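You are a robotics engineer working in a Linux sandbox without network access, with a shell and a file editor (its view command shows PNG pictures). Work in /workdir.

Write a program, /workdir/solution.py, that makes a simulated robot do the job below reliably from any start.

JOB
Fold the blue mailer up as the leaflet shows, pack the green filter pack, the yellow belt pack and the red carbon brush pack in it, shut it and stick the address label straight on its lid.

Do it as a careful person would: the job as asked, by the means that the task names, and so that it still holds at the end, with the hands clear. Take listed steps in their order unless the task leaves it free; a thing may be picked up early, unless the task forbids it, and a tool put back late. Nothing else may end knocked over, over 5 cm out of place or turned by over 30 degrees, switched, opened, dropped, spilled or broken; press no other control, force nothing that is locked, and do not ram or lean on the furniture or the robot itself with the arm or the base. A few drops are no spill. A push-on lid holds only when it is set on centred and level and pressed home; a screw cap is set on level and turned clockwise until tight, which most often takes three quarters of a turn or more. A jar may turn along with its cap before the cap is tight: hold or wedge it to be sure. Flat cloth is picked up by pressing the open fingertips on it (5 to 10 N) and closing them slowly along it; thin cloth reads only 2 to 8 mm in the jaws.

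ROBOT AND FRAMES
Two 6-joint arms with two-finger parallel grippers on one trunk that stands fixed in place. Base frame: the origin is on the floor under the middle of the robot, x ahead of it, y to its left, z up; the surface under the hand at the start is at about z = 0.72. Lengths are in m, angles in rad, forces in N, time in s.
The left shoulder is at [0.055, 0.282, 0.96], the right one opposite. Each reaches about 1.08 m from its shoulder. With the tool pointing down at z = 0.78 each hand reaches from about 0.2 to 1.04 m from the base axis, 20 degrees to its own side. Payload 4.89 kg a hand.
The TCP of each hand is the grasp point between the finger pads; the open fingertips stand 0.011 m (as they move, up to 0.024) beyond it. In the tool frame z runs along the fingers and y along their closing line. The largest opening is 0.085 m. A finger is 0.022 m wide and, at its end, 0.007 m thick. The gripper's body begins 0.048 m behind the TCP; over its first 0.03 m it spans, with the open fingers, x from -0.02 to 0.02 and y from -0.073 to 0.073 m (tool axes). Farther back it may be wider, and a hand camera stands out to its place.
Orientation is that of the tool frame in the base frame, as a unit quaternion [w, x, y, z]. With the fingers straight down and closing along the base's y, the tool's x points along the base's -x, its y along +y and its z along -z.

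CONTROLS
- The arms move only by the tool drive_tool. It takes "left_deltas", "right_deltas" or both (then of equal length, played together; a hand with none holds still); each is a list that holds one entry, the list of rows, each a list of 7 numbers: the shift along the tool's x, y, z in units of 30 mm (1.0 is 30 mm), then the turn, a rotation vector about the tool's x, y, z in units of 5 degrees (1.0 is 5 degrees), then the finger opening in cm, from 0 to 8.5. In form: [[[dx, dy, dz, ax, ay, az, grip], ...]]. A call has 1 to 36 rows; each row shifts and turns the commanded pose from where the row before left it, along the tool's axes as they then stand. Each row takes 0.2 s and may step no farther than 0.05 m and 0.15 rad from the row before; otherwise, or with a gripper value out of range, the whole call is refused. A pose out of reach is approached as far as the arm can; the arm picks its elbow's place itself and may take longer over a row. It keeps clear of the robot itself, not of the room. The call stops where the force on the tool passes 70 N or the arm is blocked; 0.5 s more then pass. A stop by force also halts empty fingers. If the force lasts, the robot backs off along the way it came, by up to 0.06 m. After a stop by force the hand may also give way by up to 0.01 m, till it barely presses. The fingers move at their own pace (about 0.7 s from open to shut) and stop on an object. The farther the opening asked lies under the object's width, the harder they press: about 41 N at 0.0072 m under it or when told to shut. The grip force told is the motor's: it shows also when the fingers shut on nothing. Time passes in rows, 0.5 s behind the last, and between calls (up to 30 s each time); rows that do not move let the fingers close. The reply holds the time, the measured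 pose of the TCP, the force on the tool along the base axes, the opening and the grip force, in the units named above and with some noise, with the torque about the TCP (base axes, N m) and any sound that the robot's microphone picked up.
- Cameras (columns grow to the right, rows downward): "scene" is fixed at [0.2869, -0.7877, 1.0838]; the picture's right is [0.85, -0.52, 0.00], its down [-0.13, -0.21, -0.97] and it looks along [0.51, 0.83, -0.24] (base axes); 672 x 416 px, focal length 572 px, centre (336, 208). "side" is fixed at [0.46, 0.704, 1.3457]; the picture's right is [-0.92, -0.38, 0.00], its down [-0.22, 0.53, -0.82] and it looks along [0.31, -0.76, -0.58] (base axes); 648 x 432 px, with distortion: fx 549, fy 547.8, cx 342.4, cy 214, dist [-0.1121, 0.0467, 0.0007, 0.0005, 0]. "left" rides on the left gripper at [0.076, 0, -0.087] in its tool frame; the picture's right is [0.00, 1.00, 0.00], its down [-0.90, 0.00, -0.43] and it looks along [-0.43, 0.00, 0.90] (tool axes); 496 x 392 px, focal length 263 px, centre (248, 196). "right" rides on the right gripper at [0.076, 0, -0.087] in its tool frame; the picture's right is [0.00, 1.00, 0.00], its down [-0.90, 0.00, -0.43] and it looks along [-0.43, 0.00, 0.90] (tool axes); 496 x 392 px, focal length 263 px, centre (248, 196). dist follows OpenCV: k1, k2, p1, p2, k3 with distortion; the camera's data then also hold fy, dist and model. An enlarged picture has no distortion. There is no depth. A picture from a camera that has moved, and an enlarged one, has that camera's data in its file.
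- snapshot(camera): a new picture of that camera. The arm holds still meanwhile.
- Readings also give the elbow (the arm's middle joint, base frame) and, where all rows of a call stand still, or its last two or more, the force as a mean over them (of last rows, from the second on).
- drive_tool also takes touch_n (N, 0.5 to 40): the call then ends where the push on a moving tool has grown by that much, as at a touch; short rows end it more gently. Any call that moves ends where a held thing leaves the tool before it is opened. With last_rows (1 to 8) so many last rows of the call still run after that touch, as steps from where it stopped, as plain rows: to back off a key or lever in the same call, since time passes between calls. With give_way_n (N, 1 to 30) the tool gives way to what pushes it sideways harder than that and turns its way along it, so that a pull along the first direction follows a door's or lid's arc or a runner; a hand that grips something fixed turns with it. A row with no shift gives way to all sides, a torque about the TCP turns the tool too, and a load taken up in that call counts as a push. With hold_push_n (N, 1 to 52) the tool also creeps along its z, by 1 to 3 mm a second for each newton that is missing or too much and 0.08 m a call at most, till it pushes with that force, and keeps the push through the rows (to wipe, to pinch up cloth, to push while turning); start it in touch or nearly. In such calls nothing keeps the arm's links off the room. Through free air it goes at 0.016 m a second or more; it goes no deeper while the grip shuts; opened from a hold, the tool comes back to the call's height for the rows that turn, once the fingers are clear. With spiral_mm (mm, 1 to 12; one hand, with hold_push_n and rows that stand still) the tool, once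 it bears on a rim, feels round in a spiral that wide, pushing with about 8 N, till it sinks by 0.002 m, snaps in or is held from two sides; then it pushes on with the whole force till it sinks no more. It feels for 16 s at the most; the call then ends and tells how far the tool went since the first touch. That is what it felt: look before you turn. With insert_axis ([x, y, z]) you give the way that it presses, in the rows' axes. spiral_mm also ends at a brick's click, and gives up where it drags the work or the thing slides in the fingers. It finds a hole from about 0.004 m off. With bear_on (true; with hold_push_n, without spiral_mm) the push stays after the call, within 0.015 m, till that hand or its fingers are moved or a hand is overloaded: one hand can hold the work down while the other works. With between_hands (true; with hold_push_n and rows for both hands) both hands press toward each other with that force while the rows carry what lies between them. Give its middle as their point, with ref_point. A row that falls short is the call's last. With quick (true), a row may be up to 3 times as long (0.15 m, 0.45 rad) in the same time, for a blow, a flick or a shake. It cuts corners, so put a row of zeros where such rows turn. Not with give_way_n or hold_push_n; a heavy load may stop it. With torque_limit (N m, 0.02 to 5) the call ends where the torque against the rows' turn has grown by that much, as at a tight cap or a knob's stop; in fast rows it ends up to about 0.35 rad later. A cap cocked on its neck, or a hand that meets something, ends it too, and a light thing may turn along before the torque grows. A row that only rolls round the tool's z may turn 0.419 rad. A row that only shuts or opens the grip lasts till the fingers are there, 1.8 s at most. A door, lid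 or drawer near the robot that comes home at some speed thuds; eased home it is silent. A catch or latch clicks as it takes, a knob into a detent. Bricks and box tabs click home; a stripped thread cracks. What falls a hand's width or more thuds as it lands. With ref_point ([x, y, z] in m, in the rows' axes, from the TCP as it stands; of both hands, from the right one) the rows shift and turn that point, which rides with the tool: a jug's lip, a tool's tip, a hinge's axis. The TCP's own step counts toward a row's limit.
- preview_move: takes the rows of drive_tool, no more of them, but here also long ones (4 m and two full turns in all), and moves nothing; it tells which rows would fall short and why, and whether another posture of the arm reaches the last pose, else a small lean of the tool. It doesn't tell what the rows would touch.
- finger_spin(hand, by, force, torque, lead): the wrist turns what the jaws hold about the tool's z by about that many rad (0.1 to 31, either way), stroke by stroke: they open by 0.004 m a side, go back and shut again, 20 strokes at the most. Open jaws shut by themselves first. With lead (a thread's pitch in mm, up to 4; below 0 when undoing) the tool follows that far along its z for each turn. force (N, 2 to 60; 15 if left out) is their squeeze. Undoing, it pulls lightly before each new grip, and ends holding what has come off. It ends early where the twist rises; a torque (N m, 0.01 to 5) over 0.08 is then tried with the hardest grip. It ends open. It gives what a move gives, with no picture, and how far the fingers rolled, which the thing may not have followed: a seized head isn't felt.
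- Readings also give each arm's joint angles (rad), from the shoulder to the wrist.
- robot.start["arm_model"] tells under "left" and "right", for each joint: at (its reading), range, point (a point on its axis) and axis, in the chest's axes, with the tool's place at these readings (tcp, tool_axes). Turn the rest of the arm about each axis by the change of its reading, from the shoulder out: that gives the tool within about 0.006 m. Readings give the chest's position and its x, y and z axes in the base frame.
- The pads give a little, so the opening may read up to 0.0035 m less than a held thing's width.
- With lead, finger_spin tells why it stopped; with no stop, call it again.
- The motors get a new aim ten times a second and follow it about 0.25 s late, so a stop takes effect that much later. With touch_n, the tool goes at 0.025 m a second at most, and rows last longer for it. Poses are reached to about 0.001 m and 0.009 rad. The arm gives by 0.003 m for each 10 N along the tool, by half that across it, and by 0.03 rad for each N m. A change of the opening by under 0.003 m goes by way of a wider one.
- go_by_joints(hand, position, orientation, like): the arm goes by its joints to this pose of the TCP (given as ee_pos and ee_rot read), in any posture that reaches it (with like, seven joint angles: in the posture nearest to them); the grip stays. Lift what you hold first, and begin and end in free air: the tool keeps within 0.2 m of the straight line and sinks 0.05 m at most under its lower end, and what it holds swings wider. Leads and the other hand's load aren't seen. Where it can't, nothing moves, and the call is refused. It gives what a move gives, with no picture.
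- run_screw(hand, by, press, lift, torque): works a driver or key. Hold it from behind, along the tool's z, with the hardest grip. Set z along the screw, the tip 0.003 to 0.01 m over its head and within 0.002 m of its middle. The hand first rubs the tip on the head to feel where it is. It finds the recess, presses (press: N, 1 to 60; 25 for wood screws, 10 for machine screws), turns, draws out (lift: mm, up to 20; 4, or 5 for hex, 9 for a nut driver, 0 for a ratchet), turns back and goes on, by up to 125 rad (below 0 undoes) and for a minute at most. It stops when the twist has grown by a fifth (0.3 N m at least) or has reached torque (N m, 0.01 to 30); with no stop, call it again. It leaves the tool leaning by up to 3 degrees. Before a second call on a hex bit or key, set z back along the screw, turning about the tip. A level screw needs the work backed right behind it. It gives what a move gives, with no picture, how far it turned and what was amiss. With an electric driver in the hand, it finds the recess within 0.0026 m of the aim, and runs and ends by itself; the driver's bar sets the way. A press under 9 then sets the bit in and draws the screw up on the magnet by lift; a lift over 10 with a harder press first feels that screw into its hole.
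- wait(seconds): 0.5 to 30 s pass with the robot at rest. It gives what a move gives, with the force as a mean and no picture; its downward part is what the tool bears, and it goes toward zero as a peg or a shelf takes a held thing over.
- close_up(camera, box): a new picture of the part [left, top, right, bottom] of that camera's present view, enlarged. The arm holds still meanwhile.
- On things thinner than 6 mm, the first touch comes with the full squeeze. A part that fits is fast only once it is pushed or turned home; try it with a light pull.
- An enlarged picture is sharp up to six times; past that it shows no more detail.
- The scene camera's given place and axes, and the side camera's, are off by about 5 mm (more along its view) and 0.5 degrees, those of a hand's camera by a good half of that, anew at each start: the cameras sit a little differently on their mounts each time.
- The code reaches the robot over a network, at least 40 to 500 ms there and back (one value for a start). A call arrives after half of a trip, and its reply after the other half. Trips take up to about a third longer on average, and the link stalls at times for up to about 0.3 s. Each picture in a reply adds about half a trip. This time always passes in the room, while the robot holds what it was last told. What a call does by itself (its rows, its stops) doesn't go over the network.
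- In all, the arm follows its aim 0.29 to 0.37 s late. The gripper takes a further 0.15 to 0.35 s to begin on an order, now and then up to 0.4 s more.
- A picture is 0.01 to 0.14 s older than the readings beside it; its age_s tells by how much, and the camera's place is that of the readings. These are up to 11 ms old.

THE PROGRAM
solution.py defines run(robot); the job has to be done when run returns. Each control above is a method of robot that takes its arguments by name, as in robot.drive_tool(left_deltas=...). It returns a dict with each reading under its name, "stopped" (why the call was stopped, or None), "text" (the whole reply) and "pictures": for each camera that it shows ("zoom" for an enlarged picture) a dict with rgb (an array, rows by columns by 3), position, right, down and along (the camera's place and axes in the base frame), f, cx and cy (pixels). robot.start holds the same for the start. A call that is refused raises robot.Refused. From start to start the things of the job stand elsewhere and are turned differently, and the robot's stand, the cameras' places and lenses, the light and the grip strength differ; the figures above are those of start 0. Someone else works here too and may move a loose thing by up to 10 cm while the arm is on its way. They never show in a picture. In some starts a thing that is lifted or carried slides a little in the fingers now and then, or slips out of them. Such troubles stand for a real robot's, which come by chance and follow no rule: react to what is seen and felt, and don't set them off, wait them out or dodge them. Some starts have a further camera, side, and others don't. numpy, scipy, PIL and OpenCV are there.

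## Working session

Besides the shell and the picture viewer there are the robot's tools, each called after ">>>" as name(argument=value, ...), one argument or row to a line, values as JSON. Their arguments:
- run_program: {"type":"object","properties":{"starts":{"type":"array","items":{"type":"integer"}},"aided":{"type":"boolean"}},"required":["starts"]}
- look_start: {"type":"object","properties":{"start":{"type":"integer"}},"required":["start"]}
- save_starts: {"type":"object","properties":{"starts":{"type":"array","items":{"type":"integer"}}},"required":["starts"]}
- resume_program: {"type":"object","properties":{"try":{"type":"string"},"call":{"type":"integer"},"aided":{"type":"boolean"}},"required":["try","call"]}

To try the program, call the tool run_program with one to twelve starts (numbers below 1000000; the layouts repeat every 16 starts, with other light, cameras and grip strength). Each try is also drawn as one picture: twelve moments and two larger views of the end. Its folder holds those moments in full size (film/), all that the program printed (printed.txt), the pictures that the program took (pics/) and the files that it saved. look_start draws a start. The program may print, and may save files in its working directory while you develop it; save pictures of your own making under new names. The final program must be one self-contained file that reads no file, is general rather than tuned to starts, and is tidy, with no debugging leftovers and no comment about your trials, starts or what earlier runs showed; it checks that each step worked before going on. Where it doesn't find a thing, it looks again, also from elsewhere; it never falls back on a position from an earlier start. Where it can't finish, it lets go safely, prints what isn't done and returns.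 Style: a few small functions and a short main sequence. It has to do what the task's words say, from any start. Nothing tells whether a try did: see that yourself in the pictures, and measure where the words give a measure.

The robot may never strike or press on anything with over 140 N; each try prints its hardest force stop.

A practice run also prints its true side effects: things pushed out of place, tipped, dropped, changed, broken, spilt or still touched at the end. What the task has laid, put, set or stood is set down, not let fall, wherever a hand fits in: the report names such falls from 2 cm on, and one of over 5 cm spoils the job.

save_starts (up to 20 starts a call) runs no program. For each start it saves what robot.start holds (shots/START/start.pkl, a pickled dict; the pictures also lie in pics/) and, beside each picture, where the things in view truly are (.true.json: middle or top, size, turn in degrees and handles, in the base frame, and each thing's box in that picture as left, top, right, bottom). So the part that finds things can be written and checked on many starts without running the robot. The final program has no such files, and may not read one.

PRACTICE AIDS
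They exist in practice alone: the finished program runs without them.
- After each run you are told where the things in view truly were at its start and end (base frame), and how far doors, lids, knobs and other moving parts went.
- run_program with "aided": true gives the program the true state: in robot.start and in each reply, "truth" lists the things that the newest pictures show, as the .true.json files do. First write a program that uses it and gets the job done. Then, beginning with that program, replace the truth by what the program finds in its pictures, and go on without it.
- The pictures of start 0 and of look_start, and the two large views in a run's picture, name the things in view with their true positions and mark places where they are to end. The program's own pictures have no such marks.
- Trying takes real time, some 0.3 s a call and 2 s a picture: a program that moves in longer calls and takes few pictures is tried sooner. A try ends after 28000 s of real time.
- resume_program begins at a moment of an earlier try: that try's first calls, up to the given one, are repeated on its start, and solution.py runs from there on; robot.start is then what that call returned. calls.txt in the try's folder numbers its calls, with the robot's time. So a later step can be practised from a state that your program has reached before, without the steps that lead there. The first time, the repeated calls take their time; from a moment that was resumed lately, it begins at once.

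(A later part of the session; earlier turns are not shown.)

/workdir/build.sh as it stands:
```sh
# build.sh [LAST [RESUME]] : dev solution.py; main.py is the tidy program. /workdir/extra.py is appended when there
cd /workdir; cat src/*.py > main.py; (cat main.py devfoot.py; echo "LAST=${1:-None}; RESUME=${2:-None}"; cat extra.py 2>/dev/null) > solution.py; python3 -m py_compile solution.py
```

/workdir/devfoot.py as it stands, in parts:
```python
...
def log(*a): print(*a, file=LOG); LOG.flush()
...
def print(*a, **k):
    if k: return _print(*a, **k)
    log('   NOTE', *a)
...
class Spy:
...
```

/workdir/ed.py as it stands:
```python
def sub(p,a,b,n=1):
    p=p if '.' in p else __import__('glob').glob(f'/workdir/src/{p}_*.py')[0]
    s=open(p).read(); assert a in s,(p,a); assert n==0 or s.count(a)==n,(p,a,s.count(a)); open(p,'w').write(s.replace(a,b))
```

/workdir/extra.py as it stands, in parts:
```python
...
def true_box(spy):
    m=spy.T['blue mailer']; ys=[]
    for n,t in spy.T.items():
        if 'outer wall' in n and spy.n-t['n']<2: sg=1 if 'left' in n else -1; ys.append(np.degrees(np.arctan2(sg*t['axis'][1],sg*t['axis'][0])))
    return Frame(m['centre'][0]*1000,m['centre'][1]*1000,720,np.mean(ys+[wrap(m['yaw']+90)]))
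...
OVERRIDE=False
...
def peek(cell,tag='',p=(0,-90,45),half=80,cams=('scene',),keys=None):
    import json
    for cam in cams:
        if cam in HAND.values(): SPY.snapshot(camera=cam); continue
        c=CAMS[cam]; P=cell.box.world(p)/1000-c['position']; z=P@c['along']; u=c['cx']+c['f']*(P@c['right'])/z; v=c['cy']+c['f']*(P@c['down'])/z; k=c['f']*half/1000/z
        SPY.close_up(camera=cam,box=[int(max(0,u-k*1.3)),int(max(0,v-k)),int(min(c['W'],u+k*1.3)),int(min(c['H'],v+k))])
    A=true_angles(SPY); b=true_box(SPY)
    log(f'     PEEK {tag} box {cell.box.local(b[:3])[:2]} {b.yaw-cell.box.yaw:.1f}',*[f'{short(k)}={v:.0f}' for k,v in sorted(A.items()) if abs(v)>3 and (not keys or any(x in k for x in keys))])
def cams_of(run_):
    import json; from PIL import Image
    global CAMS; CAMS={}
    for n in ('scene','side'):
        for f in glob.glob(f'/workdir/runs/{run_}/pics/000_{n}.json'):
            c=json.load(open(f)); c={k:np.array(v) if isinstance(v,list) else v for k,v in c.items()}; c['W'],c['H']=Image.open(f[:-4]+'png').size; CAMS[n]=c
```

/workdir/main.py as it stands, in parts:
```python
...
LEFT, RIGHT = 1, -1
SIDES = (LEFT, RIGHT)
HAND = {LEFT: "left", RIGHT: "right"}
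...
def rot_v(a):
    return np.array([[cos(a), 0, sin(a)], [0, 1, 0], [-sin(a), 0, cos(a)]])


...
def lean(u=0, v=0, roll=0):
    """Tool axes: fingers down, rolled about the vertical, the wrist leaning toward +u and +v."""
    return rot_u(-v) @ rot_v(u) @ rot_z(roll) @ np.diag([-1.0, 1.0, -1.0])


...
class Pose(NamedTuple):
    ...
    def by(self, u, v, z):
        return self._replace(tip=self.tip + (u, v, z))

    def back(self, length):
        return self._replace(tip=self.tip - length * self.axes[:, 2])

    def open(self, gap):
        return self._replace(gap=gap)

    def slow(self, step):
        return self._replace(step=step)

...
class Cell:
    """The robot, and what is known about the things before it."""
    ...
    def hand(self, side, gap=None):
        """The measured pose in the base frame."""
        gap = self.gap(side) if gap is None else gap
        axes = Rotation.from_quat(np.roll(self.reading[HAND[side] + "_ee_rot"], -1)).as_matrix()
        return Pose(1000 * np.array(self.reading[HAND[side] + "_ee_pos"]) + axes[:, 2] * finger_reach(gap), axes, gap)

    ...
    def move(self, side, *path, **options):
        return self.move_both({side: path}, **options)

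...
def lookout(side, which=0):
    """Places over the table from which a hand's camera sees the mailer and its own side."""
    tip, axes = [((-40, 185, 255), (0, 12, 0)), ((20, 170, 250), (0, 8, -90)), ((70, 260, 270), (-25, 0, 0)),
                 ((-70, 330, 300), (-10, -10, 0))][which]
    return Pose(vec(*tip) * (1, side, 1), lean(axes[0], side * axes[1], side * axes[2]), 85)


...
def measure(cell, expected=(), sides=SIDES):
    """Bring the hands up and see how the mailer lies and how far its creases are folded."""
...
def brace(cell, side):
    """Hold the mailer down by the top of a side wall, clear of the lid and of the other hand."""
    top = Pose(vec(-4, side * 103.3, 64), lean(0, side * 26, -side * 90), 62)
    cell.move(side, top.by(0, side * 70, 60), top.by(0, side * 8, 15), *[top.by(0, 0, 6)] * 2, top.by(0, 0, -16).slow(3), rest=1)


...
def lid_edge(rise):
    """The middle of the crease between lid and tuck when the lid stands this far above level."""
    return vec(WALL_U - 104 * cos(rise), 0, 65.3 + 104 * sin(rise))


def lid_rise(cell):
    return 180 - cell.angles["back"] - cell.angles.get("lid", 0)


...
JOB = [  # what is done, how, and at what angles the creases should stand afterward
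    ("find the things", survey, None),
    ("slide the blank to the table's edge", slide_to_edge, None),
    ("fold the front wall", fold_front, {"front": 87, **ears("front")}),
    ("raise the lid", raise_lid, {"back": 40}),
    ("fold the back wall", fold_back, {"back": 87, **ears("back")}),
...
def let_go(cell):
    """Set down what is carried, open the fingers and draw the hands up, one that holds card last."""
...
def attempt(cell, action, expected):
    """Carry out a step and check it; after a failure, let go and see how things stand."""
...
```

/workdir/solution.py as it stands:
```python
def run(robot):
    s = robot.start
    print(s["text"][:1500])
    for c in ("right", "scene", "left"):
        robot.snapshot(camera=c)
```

View /tmp/m.png

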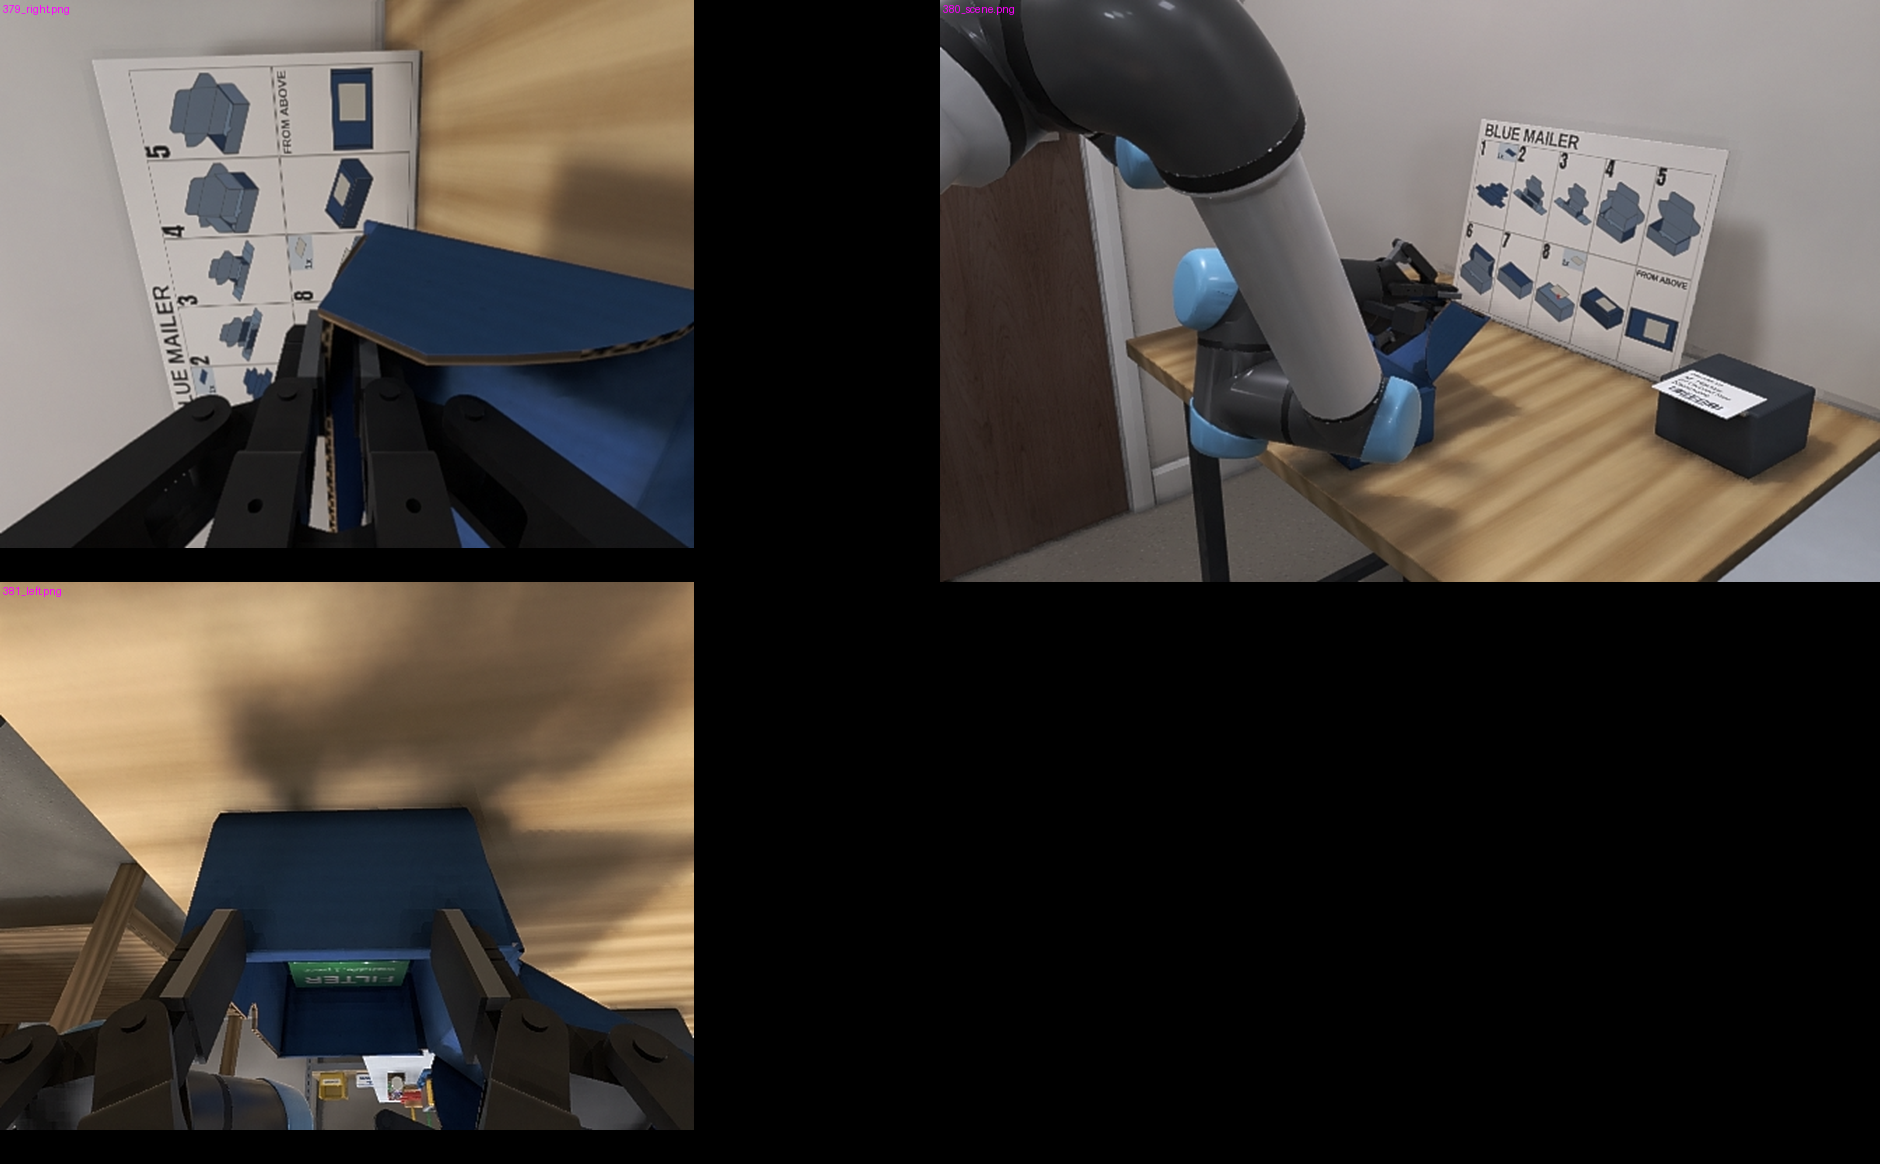

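```bash
cd /workdir; for r in runs/088_* runs/089_* runs/095_* runs/098_*; do echo -n "$r: "; awk '/^STEP 11/{f=1} /^STEP 14/{f=0} f&&/measure 0/{ $1="";printf "%s |", $0}' $r/log.txt | sed -e 's/z 7[0-9.]*//g' -e 's/moved//g' -e 's/  */ /g' | cut -c1-230; echo; done; cat extra.py; cat exp.py
```

```text
runs/088_start135:  0.89 [-0.2 -0.3] 0.0 F=90 B=89 RWg=91 | 0.87 [ 2.2 -1.8] 0.9 F=91 B=84 T=77 L=1 | 0.80 [0.6 0.4] 0.0 F=89 B=92 T=92 L=71 |

runs/088_start136:  0.88 [1.8 0.4] 0.6 F=90 B=90 RWg=87 | 0.88 [ 1.2 -0.6] 0.3 F=90 B=83 T=76 L=0 | 0.83 [0.9 0.3] -0.2 F=89 B=92 T=92 L=74 |

runs/088_start139:  0.87 [ 0.1 -0.5] 0.1 F=90 B=90 RWg=91 | 0.84 [ 2.1 -1. ] 0.6 F=90 B=84 T=77 L=0 | 0.79 [1. 0.1] -0.1 F=90 B=92 T=92 L=73 |

runs/088_start140:  0.88 [ 0. -0.7] -0.1 F=89 B=90 RWg=92 | 0.90 [ 1.9 -1.6] 0.7 F=89 B=86 T=76 L=-2 | 0.81 [0.6 0.5] -0.2 F=89 B=92 T=92 L=71 |

runs/088_start141:  0.88 [1.2 0.5] 0.4 F=90 B=90 RWg=92 | 0.89 [ 3.2 -1.5] 1.3 F=90 B=83 T=77 L=1 | 0.80 [0.8 1. ] -0.2 F=89 B=92 T=92 L=73 |

runs/088_start142:  0.88 [ 0.7 -0.3] 0.2 F=90 B=90 RWg=91 | 0.92 [ 2.3 -0.6] 1.3 F=90 B=87 T=77 L=-4 | 0.88 [1.2 0.3] -0.2 F=89 B=92 T=92 L=73 |

runs/088_start143:  0.90 [1.4 0.1] 0.4 F=90 B=90 RWg=92 | 0.90 [-2.3 1.3] 0.2 F=90 B=83 T=77 L=-2 | 0.87 [0.8 0.3] -0.4 F=90 B=92 T=92 L=73 |

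runs/088_start144:  0.88 [1.4 0.1] 0.4 F=90 B=90 RWg=92 | 0.82 [2.5 0.2] 0.9 F=90 B=86 T=78 L=-4 | 0.78 [0.6 0.2] -0.3 F=89 B=92 T=92 L=71 |

runs/089_start145:  0.93 [ 1.3 -0.7] -0.3 F=90 B=90 LWg=90 | 0.92 [ 0.3 -0.6] -0.1 F=89 B=90 RWg=92 | 0.83 [ 2. -0.4] 0.5 F=90 B=84 T=61 L=1 |

runs/089_start146:  0.92 [0.8 0. ] -0.2 F=91 B=90 LWg=89 | 0.89 [0.9 0. ] 0.1 F=90 B=90 RWg=90 | 0.89 [1.2 2.5] 0.6 F=90 B=87 T=75 L=-2 |

runs/089_start147:  0.92 [ 0.1 -0.2] -0.5 F=90 B=90 LWg=89 | 0.89 [ 1.2 -0.7] 0.4 F=90 B=90 RWg=92 | 0.88 [ 2.3 -0.2] 0.9 F=90 B=86 T=78 L=-3 |

runs/089_start148:  0.91 [ 0.1 -0.7] -0.1 F=91 B=90 LWg=88 | 0.88 [10.5 -5.5] 7.4 F=90 B=90 RWg=82 | 0.91 [0.1 0.2] -0.0 F=90 B=90 RWg=83 | 0.89 [ 1.8 -1.5] -0.1 F=90 B=90 RWg=92 | 0.93 [-3.1 -1.8] 3.8 F=91 B=82 T=68 L=3 |

runs/089_start149:  0.88 [ 0.5 -0.9] -0.3 F=91 B=90 LWg=88 | 0.88 [ 1. -0.1] 0.5 F=90 B=90 RWg=92 | 0.84 [ 1.3 -3.8] 1.4 F=90 B=84 T=77 L=-2 |

runs/089_start150:  0.91 [-1.6 0.7] 0.2 F=90 B=90 LWg=90 | 0.92 [1.3 0.1] 0.4 F=90 B=90 RWg=91 | 0.90 [ 2.6 -0.8] 1.2 F=90 B=84 T=77 L=0 |

runs/089_start153:  0.87 [-0.1 0.1] 0.4 F=90 B=91 | 0.91 [0.4 0.2] 0.1 F=90 B=90 LWg=91 | 0.90 [0.8 0.2] 0.3 F=90 B=90 RWg=92 | 0.88 [ 1.3 -1.3] 0.4 F=90 B=84 T=77 L=-1 |

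runs/089_start154:  0.87 [ 0.1 -0.5] 0.0 F=91 B=90 LWg=88 | 0.88 [1.6 0.6] 0.5 F=90 B=90 RWg=88 | 0.88 [ 2. -0.9] 0.7 F=91 B=83 T=77 L=1 |

runs/095_start173:  0.93 [-0.7 -0.1] -0.4 F=90 B=90 LWg=91 | 0.89 [ 1.1 -0.3] 0.4 F=90 B=90 RWg=91 | 0.91 [ 1.4 -0.1] 0.4 F=90 B=84 T=76 L=-0 |

runs/095_start174:  0.89 [ 0.7 -0.8] -0.6 F=90 B=90 LWg=87 | 0.90 [ 1.4 -0.1] 0.4 F=90 B=90 RWg=92 | 0.89 [1.3 0.1] 0.5 F=90 B=84 T=77 L=-1 |

runs/095_start175:  0.92 [ 0.4 -0.5] -0.2 F=90 B=90 LWg=88 | 0.88 [ 1.4 -0. ] 0.5 F=90 B=90 RWg=90 | 0.88 [ 1.5 -0.2] 0.5 F=90 B=84 T=78 L=0 |

runs/095_start176:  0.88 [ 1.4 -1. ] -0.5 F=90 B=90 LWg=88 | 0.87 [ 1.4 -0. ] 0.1 F=90 B=90 RWg=92 | 0.88 [2.1 0.3] 0.5 F=90 B=84 T=77 L=-1 |

runs/095_start177:  0.88 [-1.7 0.3] 0.4 F=90 B=90 LWg=89 | 0.87 [ 1.2 -0.1] 0.5 F=90 B=90 RWg=91 | 0.88 [ 1.2 -0.7] 0.3 F=90 B=83 T=75 L=1 |

runs/095_start178:  0.86 [ 1.5 -0.6] -0.2 F=90 B=90 LWg=88 | 0.85 [1.4 0.4] 0.6 F=91 B=90 RWg=91 | 0.87 [2.5 0.5] 0.5 F=91 B=85 T=78 L=-1 |

runs/095_start187:  0.89 [-0.6 -0.3] -0.0 F=90 B=91 | 0.91 [ 0.6 -0.5] 0.1 F=90 B=90 LWg=89 | 0.88 [ 0.4 -0.6] 0.2 F=90 B=90 RWg=91 | 0.88 [ 1.8 -1. ] 0.6 F=90 B=84 T=75 L=0 |

runs/095_start188:  0.90 [ 1. -2.8] -0.6 F=90 B=91 | 0.89 [-0.4 -0.6] -0.3 F=90 B=90 LWg=90 | 0.91 [0.3 0.1] 0.2 F=90 B=90 RWg=92 | 0.90 [ 1.3 -1. ] 0.6 F=90 B=85 T=77 L=-2 |

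runs/098_start179:  0.90 [ 0.6 -0.8] -0.4 F=91 B=90 LWg=88 | 0.90 [1.7 0.3] 0.5 F=91 B=90 RWg=91 | 0.89 [ 2.5 -0.3] 0.9 F=91 B=83 T=77 L=2 |

runs/098_start180:  0.89 [-0.4 0.6] -0.0 F=90 B=90 LWg=92 | 0.90 [1.7 0.1] 0.5 F=90 B=90 RWg=92 | 0.89 [ 2.4 -0.7] 0.9 F=90 B=84 T=77 L=0 |

runs/098_start181:  0.86 [-0.7 -0.6] -0.3 F=90 B=90 LWg=91 | 0.86 [1.3 0.1] 0.5 F=90 B=90 RWg=92 | 0.87 [2.5 0.3] 0.8 F=90 B=84 T=77 L=0 |

runs/098_start182:  0.89 [ 0.1 -0.5] -0.1 F=90 B=90 LWg=89 | 0.89 [0.9 0.1] 0.3 F=90 B=90 RWg=91 | 0.89 [ 1.9 -0.3] 0.6 F=90 B=84 T=76 L=-0 |

runs/098_start183:  0.87 [ 1.9 -0.5] -0.4 F=90 B=90 LWg=86 | 0.86 [1.4 0.5] 0.4 F=90 B=90 RWg=90 | 0.87 [1.1 0.1] 0.2 F=91 B=84 T=77 L=1 |

runs/098_start184:  0.85 [ 0.5 -0.5] -0.1 F=91 B=90 LWg=87 | 0.88 [1.7 0.2] 0.4 F=91 B=90 RWg=92 | 0.89 [ 2.1 -0.3] 1.0 F=91 B=83 T=77 L=1 |

runs/098_start190:  0.89 [ 0.4 -0.3] -0.1 F=90 B=90 LWg=89 | 0.89 [1.6 0.3] 0.4 F=90 B=90 RWg=91 | 0.89 [2.3 0.4] 0.5 F=90 B=85 T=77 L=-1 |

runs/098_start203:  0.87 [ 1.4 -1.4] -0.4 F=90 B=91 | 0.89 [-0.3 -0.5] -0.2 F=90 B=90 LWg=88 | 0.88 [ 0.3 -0. ] 0.4 F=90 B=90 RWg=92 | 0.87 [ 1.7 -2. ] 0.4 F=90 B=84 T=76 L=-0 |

def true_angles(spy):
    T={n[12:].replace(' wall top',' top').replace(' wall','').replace('lid wing','wing').replace(' flap',''): t for n,t in spy.T.items() if 'now' in t and spy.n-t['n']<2}
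    A={k:t['now'] for k,t in T.items()}; b=true_box(spy)
    def el(k,sg):
        a=rot_z(-b.yaw)@T[k]['axis']*(1 if 'left' in k else -1)*sg; return np.degrees(np.arctan2(a[2],a[0]*sg))
    for k in T:
        for w,sg in (('front',-1),('back',1)):
            if w+' ear' in k and w not in A: A[w]=el(k,sg)
    for k in T:
        if 'wing' in k and 'lid' not in A and 'back' in A: A['lid']=wrap(el(k,1)-A['back'])
    return A
def true_box(spy):
    m=spy.T['blue mailer']; ys=[]
    for n,t in spy.T.items():
        if 'outer wall' in n and spy.n-t['n']<2: sg=1 if 'left' in n else -1; ys.append(np.degrees(np.arctan2(sg*t['axis'][1],sg*t['axis'][0])))
    return Frame(m['centre'][0]*1000,m['centre'][1]*1000,720,np.mean(ys+[wrap(m['yaw']+90)]))
_measure=measure; _fit=fit_mailer; MATCH=[]
def fit_mailer(*a,**k): r=_fit(*a,**k); MATCH.append(round(float(r[2]),2)); return r
def measure(cell,expected=(),**k):
    before=cell.box; MATCH.clear(); spy=SPY
    try: _measure(cell,expected,**k)
    except Trouble: log('   measure FAILED',MATCH); raise
    m=max(MATCH[-3:])
    if len(MATCH)>3: log('   NOTE matches',MATCH)
    o=f'   measure {m:.2f} moved {before.local(cell.box[:3])[:2]} {cell.box.yaw-before.yaw:.1f} z {cell.box.z:.1f} '
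    if spy.T:
        b=true_box(spy); A=true_angles(spy); e=cell.box.local(b[:3]); o+=f'ERR {e[:2]} {b.yaw-cell.box.yaw:.1f} '+' '.join(f"{short(k)}={v:.0f}/{A.get(k,-99):.0f}" for k,v in cell.angles.items() if k in expected or k in ('front','back') or abs(v-A.get(k,v))>8)
        o+=' | '+' '.join(f'{short(k)}={v:.0f}' for k,v in A.items() if k not in cell.angles and abs(v)>3)
        if OVERRIDE:
            if np.hypot(*e[:2])>3 or abs(b.yaw-cell.box.yaw)>1.5: cell.box=b._replace(z=cell.box.z); o+=' OVERRIDE'
            cell.angles.update({k:v for k,v in A.items() if k in cell.angles or abs(v)>3})
    else: o+=' '.join(f"{short(k)}={v:.0f}" for k,v in cell.angles.items() if k in expected or k in ('front','back'))
    log(o); return m
OVERRIDE=False
def midstep(robot,run_,step,gaps):
    global SPY
    SPY=spy=Spy(robot); marks=pickle.load(open(f'/workdir/runs/{run_}/marks.pkl','rb'))
    cell=Cell.__new__(Cell); _,st,_=marks[step]; cell.__dict__.update(unplain(st)); cell.robot=spy; cell.reading=robot.start; spy.cell=cell
    cell.aim={s:cell.hand(s,g) for s,g in zip(SIDES,gaps)}; return cell
def peek(cell,tag='',p=(0,-90,45),half=80,cams=('scene',),keys=None):
    import json
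    for cam in cams:
        if cam in HAND.values(): SPY.snapshot(camera=cam); continue
        c=CAMS[cam]; P=cell.box.world(p)/1000-c['position']; z=P@c['along']; u=c['cx']+c['f']*(P@c['right'])/z; v=c['cy']+c['f']*(P@c['down'])/z; k=c['f']*half/1000/z
        SPY.close_up(camera=cam,box=[int(max(0,u-k*1.3)),int(max(0,v-k)),int(min(c['W'],u+k*1.3)),int(min(c['H'],v+k))])
    A=true_angles(SPY); b=true_box(SPY)
    log(f'     PEEK {tag} box {cell.box.local(b[:3])[:2]} {b.yaw-cell.box.yaw:.1f}',*[f'{short(k)}={v:.0f}' for k,v in sorted(A.items()) if abs(v)>3 and (not keys or any(x in k for x in keys))])
def cams_of(run_):
    import json; from PIL import Image
    global CAMS; CAMS={}
    for n in ('scene','side'):
        for f in glob.glob(f'/workdir/runs/{run_}/pics/000_{n}.json'):
            c=json.load(open(f)); c={k:np.array(v) if isinstance(v,list) else v for k,v in c.items()}; c['W'],c['H']=Image.open(f[:-4]+'png').size; CAMS[n]=c
cams_of('095_start174')
def run(robot):
    cell=midstep(robot,'095_start174',7,(0,0)); side=RIGHT
    old = under_side(side, 12, FROM_FRONT)
    cell.aim[LEFT]=cell.box.world_pose(wall_grip(LEFT)); cell.aim[RIGHT]=cell.box.world_pose(old)
    pk=lambda tag: peek(cell,tag,p=(-20,-140,70),half=85,cams=('scene',),keys=('right',))
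    NEW = {"u": [-27, -27, -27, -22, -15, -8], "radius": [110, 102, 96, 103, 110, 110], "behind": [10, 11, 12, 11, 10, 8],
              "forward": [-57, -55, -48, -36, -21, -8], "outward": [0, 18, 44, 40, 25, 5], "roll": [0, -12, -20, -20, -14, 0]}
    raising = [under_side(side, angle, NEW) for angle in span(12, 100, 5)]
    tilt(cell, -side, -side * WALL_V, 0, 9.5, 2); pk('tilted')
    cell.move(side, raising[0].slow(10), rest=1)
    tilt(cell, -side, -side * WALL_V, 9.5, 0, 2)
    pk('start')
    for a,b in ((0,5),(5,9),(9,13),(13,19)):
        cell.move(side,*raising[a:b]); pk(str(b))
```

```bash
cd /workdir; sed -n '/^def look_round/,/^def survey/p' src/d_survey.py | head -150; grep -n "def lean" -A12 src/a_base.py; grep -n "class Pose" -A40 src/a_base.py
```

```text
def look_round(cell, which, frame, sides=SIDES):
    return cell.look_from({side: lookout(side, which) for side in sides}, frame)


def on_table(cell):
    def allowed(frame):
        u, v, _ = cell.table.local(frame[:3])
        return -10 < u < 520 and abs(v) < 540
    return allowed


def near(place, distance):
    return lambda frame: np.hypot(*place.local(frame[:3])[:2]) < distance


def locate_blank(cell, views):
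    ahead = Frame((cell.aim[LEFT].tip[0] + cell.aim[RIGHT].tip[0]) / 2, 0, TABLE_HEIGHT, 0)
    for which in (0, 2, 3, None):
        cell.box = find_blank(views)
        if cell.box:
            return
        if which is not None:
            views = look_round(cell, which, ahead)
    raise Trouble("the mailer was not found")


def calibrate(cell, views, height_spread):
    """Fit the flat blank's place together with the way the hand cameras sit on their mounts."""
    x, match = refine(views, "blue", placed(mailer_faces({})), cell.box, (10, 10, height_spread, 5), calibrate=True)
    if match < 0.7:
        raise Trouble("the mailer does not lie as it was first seen")
    cell.box = Frame(*x)


def survey(cell):
62:def lean(u=0, v=0, roll=0):
63-    """Tool axes: fingers down, rolled about the vertical, the wrist leaning toward +u and +v."""
64-    return rot_u(-v) @ rot_v(u) @ rot_z(roll) @ np.diag([-1.0, 1.0, -1.0])
65-
66-
67-def finger_reach(gap):
68-    """How far the fingertips stand beyond the TCP."""
69-    return ramp(gap, [0, 20, 40, 60, 85], [23.8, 23.8, 22.4, 19, 10.7])
70-
71-
72-class Pose(NamedTuple):
73-    tip: np.ndarray
74-    axes: np.ndarray
72:class Pose(NamedTuple):
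73-    tip: np.ndarray
74-    axes: np.ndarray
75-    gap: float = 0
76-    step: float = 45  # the longest row on the way here
77-
78-    def by(self, u, v, z):
79-        return self._replace(tip=self.tip + (u, v, z))
80-
81-    def back(self, length):
82-        return self._replace(tip=self.tip - length * self.axes[:, 2])
83-
84-    def open(self, gap):
85-        return self._replace(gap=gap)
86-
87-    def slow(self, step):
88-        return self._replace(step=step)
89-
90-    def turned(self, centre, turn):
91-        return self._replace(tip=centre + turn @ (self.tip - centre), axes=turn @ self.axes)
92-
93-    def tcp(self):
94-        return self.back(finger_reach(self.gap)).tip
95-
96-
97-class Frame(NamedTuple):
98-    """An upright frame, given in the robot's base frame."""
99-    x: float
100-    y: float
101-    z: float
102-    yaw: float
103-
104-    def world(self, points):
105-        return np.asarray(points) @ rot_z(self.yaw).T + self[:3]
106-
107-    def local(self, points):
108-        return (np.asarray(points) - self[:3]) @ rot_z(self.yaw)
109-
110-    def shifted(self, u, v, z=0, yaw=0):
111-        return Frame(*self.world((u, v, z)), self.yaw + yaw)
112-
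```

```bash
cd /workdir; python3 - <<'EOF'
from ed import sub
sub('h','''def on_tuck(rise, slant=76):''','''def square_wing(cell, side):
    """Set a wing square to the lid between nearly shut fingers: leaning inward, it is in the tuck's way."""
    rise = lid_rise(cell)
    grip = Pose(lid_edge(rise) + rot_v(rise - 90) @ (-32, side * 87.5, -52), lean(rise - 145), 40)
    cell.move(side, grip.back(70), grip.slow(20), *map(grip.open, (30, 20, 12, 6, 6, 6, 6, 20, 40, 40)), grip.back(70), lookout(side))


def on_tuck(rise, slant=76):''')
sub('h','''    brace(cell, LEFT)
    cell.move(RIGHT, grip.back(60).by(-70, -140, 0)''','''    for side in SIDES:
        square_wing(cell, side)
    brace(cell, LEFT)
    cell.move(RIGHT, grip.back(60).by(-70, -140, 0)''')
EOF
grep -n "def rot_v" -A3 src/a_base.py; grep -n "def lookout" -A8 src/*.py; sed -n '/^def measure/,/^def [a-z_]*(/p' src/d_survey.py; ./build.sh; python3 - <<'EOF'
import main as m, numpy as np
np.set_printoptions(precision=1,suppress=True)
for r in (80,90,120,140):
    print(r, m.lid_edge(r), m.lid_edge(r)+m.rot_v(r-90)@(-32,87.5,-52), m.lean(r-145)[:,2])
EOF
```

```text
46:def rot_v(a):
47-    return np.array([[cos(a), 0, sin(a)], [0, 1, 0], [-sin(a), 0, cos(a)]])
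48-
49-
src/d_survey.py:3:def lookout(side, which=0):
src/d_survey.py-4-    """Places over the table from which a hand's camera sees the mailer and its own side."""
src/d_survey.py-5-    tip, axes = [((-40, 185, 255), (0, 12, 0)), ((20, 170, 250), (0, 8, -90)), ((70, 260, 270), (-25, 0, 0)),
src/d_survey.py-6-                 ((-70, 330, 300), (-10, -10, 0))][which]
src/d_survey.py-7-    return Pose(vec(*tip) * (1, side, 1), lean(axes[0], side * axes[1], side * axes[2]), 85)
src/d_survey.py-8-
src/d_survey.py-9-
src/d_survey.py-10-def look_round(cell, which, frame, sides=SIDES):
src/d_survey.py-11-    return cell.look_from({side: lookout(side, which) for side in sides}, frame)
def measure(cell, expected=(), sides=SIDES):
    """Bring the hands up and see how the mailer lies and how far its creases are folded."""
    for _ in range(3):
        before, views = cell.box, look_round(cell, 0, cell.box, sides) + look_round(cell, 1, cell.box, sides)
        cell.move_both({side: [lookout(side)] for side in sides})
        fit = partial(fit_mailer, views, angles={**cell.angles, **dict(expected)}, changed=expected)
        box, _, match = first = fit(before)
        box, angles, match = max([first] + [fit(box.shifted(u, 0)) for u in (-8, 8) if match < 0.87], key=lambda found: found[2])
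        cell.box = box if match > 0.3 else before
        if match > 0.6 and near(before, 30)(box):
            cell.angles = angles
            return
    raise Trouble("the mailer does not look as it should")
80 [ 35.6   0.  167.7] [ 13.2  87.5 111. ] [ 0.9  0.  -0.4]
90 [ 53.7   0.  169.3] [ 21.7  87.5 117.3] [ 0.8  0.  -0.6]
120 [105.7   0.  155.4] [ 52.   87.5 126.3] [ 0.4  0.  -0.9]
140 [133.4   0.  132.1] [ 73.   87.5 123.2] [ 0.1  0.  -1. ]
```

```bash
cd /workdir; cp exp.py exp_old.py; sed -n '1,/^cams_of(.095/p' exp_old.py | head -n -1 > exp.py; cat >> exp.py <<'EOF'
cams_of('099_start211')
def run(robot):
    global SPY, OVERRIDE
    SPY=spy=Spy(robot); cell=Cell(spy); spy.cell=cell
    for c in ('left','right'): spy.snapshot(camera=c)
    cell.box=true_box(spy); cell.table=cell.box
    cell.aim={s:cell.hand(s,g) for s,g in zip(SIDES,(62,0))}
    for _,_,e in JOB[2:13]: cell.angles.update(e or {})
    cell.angles.update(front=90,back=90)
    pk=lambda tag: peek(cell,tag,p=(30,0,110),half=110,cams=('scene',),keys=('wing','tuck','lid'))
    let_go(cell); measure(cell,JOB[13][2])
    cell.box=true_box(spy); log(cell.angles); pk('before')
    _sq=square_wing
    def sq(cell,side):
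        _sq(cell,side); spy.snapshot(camera=HAND[side]); pk('squared '+HAND[side])
    globals()['square_wing']=sq
    for i in (13,14,15):
        log('STEP',i,attempt(cell,*JOB[i][1:])); cell.box=true_box(spy)
EOF
./build.sh; cat exp.py >> solution.py; python3 -m py_compile solution.py
```

```text
Sorry: IndentationError: expected an indented block after 'for' statement on line 1630 (solution.py, line 1631)
```

>>> resume_program(
  try="099_start211",
  call=327,
  aided=true,
)

```text
start 211: the program crashed; ended at 794 s after 0 calls; force stops 0; side effects: spares mailer flap is still touched; spares mailer left side is still touched; spares mailer left roll is still touched; picture: runs/101_start211/film.png
truly, at the start (base frame, m): blue mailer middle [0.711, 0.025, 0.721], turned -114.0 degrees; green filter pack middle [0.737, 0.313, 0.729], turned 150.0 degrees; blue mailer inside top [0.715, 0.023, 0.723], turned -114.0 degrees; yellow belt pack middle [1.025, 0.352, 0.728], turned 100.0 degrees; red carbon brush pack middle [0.957, 0.2, 0.729], turned -137.0 degrees; address label middle [0.909, -0.281, 0.795], turned -94.0 degrees; blue mailer right inner wall middle [0.631, -0.157, 0.721], turned to 0.0 degrees (shut 90.0, open 0.0); blue mailer left inner wall middle [0.791, 0.207, 0.721], turned to 0.0 degrees (shut 90.0, open 0.0); blue mailer right wall top middle [0.645, -0.126, 0.721], turned to 0.0 degrees (shut 90.0, open 0.0); blue mailer left front ear middle [0.682, 0.167, 0.721], turned to -0.0 degrees (shut 90.0, open 0.0); blue mailer left wall top middle [0.777, 0.176, 0.721], turned to 0.0 degrees (shut 90.0, open 0.0); blue mailer right outer wall middle [0.659, -0.094, 0.721], turned to -0.0 degrees (shut 90.0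, open 0.0); blue mailer right back ear middle [0.74, -0.117, 0.721], turned to 0.0 degrees (shut 90.0, open 0.0); blue mailer left outer wall middle [0.763, 0.144, 0.721], turned to -0.0 degrees (shut 90.0, open 0.0); blue mailer right front ear middle [0.587, -0.05, 0.721], turned to -0.0 degrees (shut 90.0, open 0.0); blue mailer right lid wing middle [0.821, -0.144, 0.721], turned to 0.0 degrees (shut 90.0, open 0.0)
truly, at the end (base frame, m): blue mailer middle [0.663, 0.032, 0.721], turned -94.0 degrees; green filter pack middle [0.66, -0.017, 0.732], turned 175.0 degrees; blue mailer inside top [0.667, 0.032, 0.723], turned -94.0 degrees; yellow belt pack middle [0.662, 0.036, 0.731], turned 175.0 degrees; red carbon brush pack middle [0.671, 0.088, 0.732], turned 177.0 degrees; address label middle [0.909, -0.281, 0.795], turned -94.0 degrees; blue mailer left wall top middle [0.671, 0.127, 0.784], turned to 92.6 degrees (shut 90.0, open 0.0); blue mailer right lid wing middle [0.745, -0.059, 0.833], turned to 97.2 degrees (shut 90.0, open 0.0); blue mailer left outer wall middle [0.671, 0.13, 0.753], turned to 89.8 degrees (shut 90.0, open 0.0); blue mailer left inner wall middle [0.67, 0.123, 0.753], turned to 86.7 degrees (shut 90.0, open 0.0); blue mailer left back ear middle [0.704, 0.124, 0.754], turned to 89.7 degrees (shut 90.0, open 0.0); blue mailer tuck flap middle [0.782, 0.023, 0.858], turned to 115.9 degrees (shut 90.0, open 0.0); blue mailer lid middle [0.765, 0.024, 0.815], turned to -48.5 degrees (shut 90.0, open 0.0); blue mailer left lid wing middle [0.758, 0.112, 0.833], turned to 89.8 degrees (shut 90.0, open 0.0); blue mailer front wall middle [0.61, 0.036, 0.753], turned to 89.7 degrees (shut 90.0, open 0.0); blue mailer back wall middle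 [0.72, 0.028, 0.753], turned to 84.4 degrees (shut 90.0, open 0.0)
truly, parts that move: blue mailer right inner wall turns from 90 (shut) to 0 (open) degrees: 0 at the start, 0 to 0 on the way, 0 at the end; blue mailer left inner wall turns from 90 (shut) to 0 (open) degrees: 0 at the start, 0 to 86.7 on the way, 86.7 at the end; blue mailer right wall top turns from 90 (shut) to 0 (open) degrees: 0 at the start, 0 to 0 on the way, 0 at the end; blue mailer left front ear turns from 90 (shut) to 0 (open) degrees: -0 at the start, -0 to -0 on the way, -0 at the end; blue mailer left wall top turns from 90 (shut) to 0 (open) degrees: 0 at the start, 0 to 92.6 on the way, 92.6 at the end; blue mailer right outer wall turns from 90 (shut) to 0 (open) degrees: -0 at the start, -0 to -0 on the way, -0 at the end; blue mailer right back ear turns from 90 (shut) to 0 (open) degrees: 0 at the start, 0 to 0 on the way, 0 at the end; blue mailer left outer wall turns from 90 (shut) to 0 (open) degrees: -0 at the start, -0 to 89.8 on the way, 89.8 at the end
Traceback (most recent call last):
  File "solution.py", line 1631
    cams_of('099_start211')
IndentationError: expected an indented block after 'for' statement on line 1630
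```

```bash
cd /workdir; python3 - <<'EOF'
old=open('exp_old.py').read(); new=open('exp.py').read()
head=old[:old.index("cams_of('095_start174')")]
open('exp.py','w').write(head+new[new.index("cams_of('099_start211')"):])
EOF
head -30 exp.py | tail -14; ./build.sh; cat exp.py >> solution.py; python3 -m py_compile solution.py && echo compiled
```

```text
    for c in ('left','right'): spy.snapshot(camera=c)
    cell.box=true_box(spy); cell.table=cell.box
    cell.aim={s:cell.hand(s,g) for s,g in zip(SIDES,(62,0))}
    for _,_,e in JOB[2:13]: cell.angles.update(e or {})
    cell.angles.update(front=90,back=90)
    pk=lambda tag: peek(cell,tag,p=(30,0,110),half=110,cams=('scene',),keys=('wing','tuck','lid'))
    let_go(cell); measure(cell,JOB[13][2])
    cell.box=true_box(spy); log(cell.angles); pk('before')
    _sq=square_wing
    def sq(cell,side):
        _sq(cell,side); spy.snapshot(camera=HAND[side]); pk('squared '+HAND[side])
    globals()['square_wing']=sq
    for i in (13,14,15):
        log('STEP',i,attempt(cell,*JOB[i][1:])); cell.box=true_box(spy)
compiled
```

>>> resume_program(
  try="099_start211",
  call=327,
  aided=true,
)

```text
start 211: the program ran to its end; ended at 965 s after 57 calls; force stops 0; side effects: none; picture: runs/102_start211/film.png
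truly, at the start (base frame, m): blue mailer middle [0.711, 0.025, 0.721], turned -114.0 degrees; green filter pack middle [0.737, 0.313, 0.729], turned 150.0 degrees; blue mailer inside top [0.715, 0.023, 0.723], turned -114.0 degrees; yellow belt pack middle [1.025, 0.352, 0.728], turned 100.0 degrees; red carbon brush pack middle [0.957, 0.2, 0.729], turned -137.0 degrees; address label middle [0.909, -0.281, 0.795], turned -94.0 degrees; blue mailer right inner wall middle [0.631, -0.157, 0.721], turned to 0.0 degrees (shut 90.0, open 0.0); blue mailer left inner wall middle [0.791, 0.207, 0.721], turned to 0.0 degrees (shut 90.0, open 0.0); blue mailer right wall top middle [0.645, -0.126, 0.721], turned to 0.0 degrees (shut 90.0, open 0.0); blue mailer left front ear middle [0.682, 0.167, 0.721], turned to -0.0 degrees (shut 90.0, open 0.0); blue mailer left wall top middle [0.777, 0.176, 0.721], turned to 0.0 degrees (shut 90.0, open 0.0); blue mailer right outer wall middle [0.659, -0.094, 0.721], turned to -0.0 degrees (shut 90.0, open 0.0); blue mailer right back ear middle [0.74, -0.117, 0.721], turned to 0.0 degrees (shut 90.0, open 0.0); blue mailer left outer wall middle [0.763, 0.144, 0.721], turned to -0.0 degrees (shut 90.0, open 0.0); blue mailer right front ear middle [0.587, -0.05, 0.721], turned to -0.0 degrees (shut 90.0, open 0.0); blue mailer right lid wing middle [0.821, -0.144, 0.721], turned to 0.0 degrees (shut 90.0, open 0.0)
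truly, at the end (base frame, m): blue mailer middle [0.666, 0.031, 0.721], turned -94.0 degrees; green filter pack middle [0.662, -0.018, 0.732], turned 175.0 degrees; blue mailer inside top [0.67, 0.031, 0.723], turned -94.0 degrees; yellow belt pack middle [0.664, 0.035, 0.731], turned 175.0 degrees; red carbon brush pack middle [0.673, 0.087, 0.732], turned 177.0 degrees; address label middle [0.909, -0.281, 0.795], turned -94.0 degrees; blue mailer right wall top middle [0.659, -0.064, 0.785], turned to 87.5 degrees (shut 90.0, open 0.0); blue mailer left wall top middle [0.673, 0.126, 0.784], turned to 92.2 degrees (shut 90.0, open 0.0); blue mailer right lid wing middle [0.66, -0.056, 0.761], turned to 89.5 degrees (shut 90.0, open 0.0); blue mailer left lid wing middle [0.673, 0.118, 0.761], turned to 89.7 degrees (shut 90.0, open 0.0); blue mailer right outer wall middle [0.658, -0.067, 0.753], turned to 89.6 degrees (shut 90.0, open 0.0); blue mailer left outer wall middle [0.673, 0.129, 0.753], turned to 89.6 degrees (shut 90.0, open 0.0); blue mailer right inner wall middle [0.659, -0.06, 0.754], turned to 91.9 degrees (shut 90.0, open 0.0); blue mailer left inner wall middle [0.673, 0.122, 0.753], turned to 87.2 degrees (shut 90.0, open 0.0); blue mailer left back ear middle [0.702, 0.124, 0.751], turned to 89.5 degrees (shut 90.0, open 0.0); blue mailer lid middle [0.666, 0.031, 0.784], turned to 89.5 degrees (shut 90.0, open 0.0)
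truly, parts that move: blue mailer right inner wall turns from 90 (shut) to 0 (open) degrees: 0 at the start, 0 to 91.9 on the way, 91.9 at the end; blue mailer left inner wall turns from 90 (shut) to 0 (open) degrees: 0 at the start, 0 to 87.2 on the way, 87.2 at the end; blue mailer right wall top turns from 90 (shut) to 0 (open) degrees: 0 at the start, 0 to 87.6 on the way, 87.5 at the end; blue mailer left front ear turns from 90 (shut) to 0 (open) degrees: -0 at the start, -0 to 90 on the way, 89.8 at the end; blue mailer left wall top turns from 90 (shut) to 0 (open) degrees: 0 at the start, 0 to 92.6 on the way, 92.2 at the end; blue mailer right outer wall turns from 90 (shut) to 0 (open) degrees: -0 at the start, -0 to 89.6 on the way, 89.6 at the end; blue mailer right back ear turns from 90 (shut) to 0 (open) degrees: 0 at the start, 0 to 89.5 on the way, 89.5 at the end; blue mailer left outer wall turns from 90 (shut) to 0 (open) degrees: -0 at the start, -0 to 90.4 on the way, 89.6 at the end
```

```bash
cd /workdir; cut -c1-210 runs/102_start211/log.txt
```

```text
#3 t=799 run>let_go:1448 L[ -3.  111.7 159.5] F[ 0.1 -0.6  0.2] g84.9 R[121.3 -54.  140.7] F[ 7.   1.9 33.4] g10.2
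#4 t=802 run>let_go:1448 R[ 96.4 -51.4 219.7] F[-0.4  0.7  0.4] g40.6
#5 t=806 measure>look_round:555 L[-41.2 179.5 242.1] F[ 0.1 -0.2  0.1] g84.9 R[ -41.2 -183.3  239.7] F[-0.1  0.5 -0.3] g85.0
#8 t=810 measure>look_round:555 L[ 20.1 169.7 251.2] F[ 0.7 -0.5 -0.4] g84.9 R[  20.9 -170.8  249.6] F[ 0.5  0.1 -0.2] g85.0
#11 t=815 measure>measure:627 L[-39.3 184.9 256. ] F[-0.1 -0.  -0.1] g84.9 R[ -40.1 -183.8  256.3] F[-0.8 -0.6  0.2] g85.0
   measure 0.63 moved [ 1.3 -3.4] 0.5 z 720.0 ERR [0.7 3.6] 0.3 F=92/89 B=83/84 RO=79/90 T=75/59 L=-24/-26 | 
{'front': np.float64(92.0), 'left front ear': np.float64(89.32821774592898), 'right front ear': np.float64(86.0904976502485), 'back': np.float64(82.97374842186692), 'left back ear': np.float64(88.05314829027893
     PEEK before box [0. 0.] 0.0 LWg=90 RWg=97 T=59
#13 t=826 sq>square_wing:1240 L[-41.8 187.2 257.1] F[-0.4 -0.1  0.6] g85.0
     PEEK squared left box [0. 0.] 0.0 LWg=90 RWg=97 T=59
#16 t=834 sq>square_wing:1240 R[ -40.6 -184.6  256.2] F[ 0.4  0.  -0.7] g85.0
     PEEK squared right box [0. 0.] 0.0 LWg=90 L=-26 RWg=90 T=59
#19 t=842 fold_tuck>brace:1202 L[ -2.8 104.4  61.3] F[-4.2  0.9 25.9] g64.1
#20 t=849 attempt>fold_tuck:1257 L[ -2.5 104.5  61.2] F[-3.1  0.8 25.2] g64.1 R[ 90.9 -50.1 174.2] F[ 0.9 -1.2  2.1] g2.8
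#21 t=857 attempt>fold_tuck:1260 L[ -2.4 104.5  61.1] F[-3.2  1.  24.8] g64.0 R[120.3 -50.  127.3] F[ 5.4 -2.9  7.4] g2.8
#22 t=858 attempt>fold_tuck:1260 L[ -2.4 104.5  61.1] F[-2.1  1.2 24.8] g64.0 R[120.3 -50.1 127.2] F[ 5.1 -2.9  7.5] g2.8
#23 t=866 attempt>fold_tuck:1262 L[ -2.4 104.6  61. ] F[-1.7  0.6 25. ] g64.0 R[ -27.7 -109.6  246.6] F[ 1.  -0.  -0.6] g30.1
#24 t=870 fold_tuck>release_brace:1206 L[-38.5 183.6 255.2] F[ 0.6  0.1 -0.8] g85.0
#25 t=875 measure>look_round:555 L[-38.5 183.6 255.1] F[ 1.  -0.1 -0.6] g85.0 R[ -40.5 -185.5  255.6] F[-0.2 -0.5 -0.5] g85.0
#28 t=880 measure>look_round:555 L[ 17.8 172.5 249.8] F[-0.6 -0.4  0.6] g85.0 R[  20. -169.  249.] F[-0.9  0.   0.9] g85.0
#31 t=884 measure>measure:627 L[-39.  184.1 254.7] F[0.7 0.2 0. ] g85.0 R[ -40.5 -184.8  256.3] F[0.4 0.  0.1] g85.0
   measure 0.61 moved [-0.8 -4.9] -0.4 z 720.0 ERR [0.9 3.9] 0.4 F=92/89 B=87/88 RO=80/90 T=77/75 L=-4/-4 | 
STEP 13 True
#32 t=892 tuck_lid_in>brace:1202 L[ -1.7 103.4  62.9] F[-3.6 -0.2 30.6] g64.4
#33 t=899 attempt>tuck_lid_in:1291 L[ -1.6 103.8  62.3] F[-3.9  1.2 29.1] g64.4 R[-30.5  14.6 139.6] F[ 0.7 -0.6  1.8] g60.8
#34 t=904 attempt>tuck_lid_in:1292 L[ -1.6 104.1  62. ] F[-2.6  1.3 28.9] g64.4 R[-21.   15.1 102.7] F[-0.9 -0.2  2.9] g37.6
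#35 t=907 attempt>tuck_lid_in:1295 L[ -1.5 104.2  61.9] F[-3.1  1.4 28.6] g64.4 R[-26.5  14.8  89.1] F[0.  2.4 3.2] g38.0
#36 t=911 attempt>tuck_lid_in:1296 L[ -1.4 104.4  61.7] F[-2.5  1.  27.7] g64.4 R[-40.5  14.6  73.8] F[ 0.4 -1.2  2.2] g48.3
#37 t=915 attempt>tuck_lid_in:1297 L[ -1.5 104.   61.6] F[-2.2  0.8 27. ] g64.4 R[-39.7 -67.4 177.8] F[-0.8 -0.1  0. ] g85.0
#38 t=919 tuck_lid_in>release_brace:1206 L[-38.4 184.4 254.1] F[ 1.5 -0.6  0.3] g85.0
#39 t=923 measure>look_round:555 L[-38.4 184.4 254. ] F[-0.6 -0.2 -0.8] g85.0 R[ -39.4 -186.4  257.2] F[ 0.3  0.9 -0.4] g85.0
#42 t=928 measure>look_round:555 L[ 19.  169.1 251.5] F[-0.7 -0.6 -0.2] g85.0 R[  20.  -169.8  249.6] F[ 0.6  0.  -0.6] g85.0
#45 t=932 measure>measure:627 L[-38.4 186.1 254.4] F[-0.   0.4  0.8] g85.0 R[ -40.4 -182.9  253.4] F[ 0.4 -0.1 -0.2] g85.0
   measure 0.61 moved [-0.3 -3.1] -0.6 z 720.0 ERR [1.2 3.2] 0.6 F=92/-99 B=89/91 RO=79/90 T=92/-99 L=72/71 | 
STEP 14 True
#46 t=939 attempt>press_lid:1304 R[-32.3  -0.3  93.3] F[-0.6 -1.   1.9] g0.0
#47 t=944 attempt>press_lid:1305 R[-32.6   1.   61.9] F[-0.5 -0.8  6.6] g0.0
#48 t=947 attempt>press_lid:1306 R[-34.   -0.4  91. ] F[0.1 0.2 0. ] g0.0
#49 t=950 attempt>press_lid:1307 R[-32.8   0.2  65.2] F[-0.6  0.1  1.5] g0.0
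#50 t=952 attempt>press_lid:1309 R[-33.9 -61.7 168.1] F[ 0.5 -1.1 -0.6] g0.0
#51 t=956 measure>look_round:555 L[-37.8 186.1 254.4] F[-0.   0.2  0.5] g85.0 R[ -39.9 -185.6  253.8] F[ 0.6 -0.2  0.5] g85.0
#54 t=960 measure>look_round:555 L[ 18.6 169.7 249.2] F[0.2 0.2 0.4] g85.0 R[  19.2 -169.   251.4] F[-0.1  0.2  0.5] g85.0
#57 t=965 measure>measure:627 L[-40.4 185.1 255.4] F[-0.4 -0.6 -1.3] g85.0 R[ -41.  -186.2  254.2] F[-0.4 -0.6  0.9] g85.0
   measure 0.64 moved [-1.7 -3.8] -0.6 z 720.0 ERR [1.6 3.8] 0.6 F=92/-99 B=87/91 RO=79/90 T=86/-99 L=86/90 | 
STEP 15 True
```

```bash
cd /workdir; ./build.sh; cp main.py good_102.py
```

```text
(no output)
```

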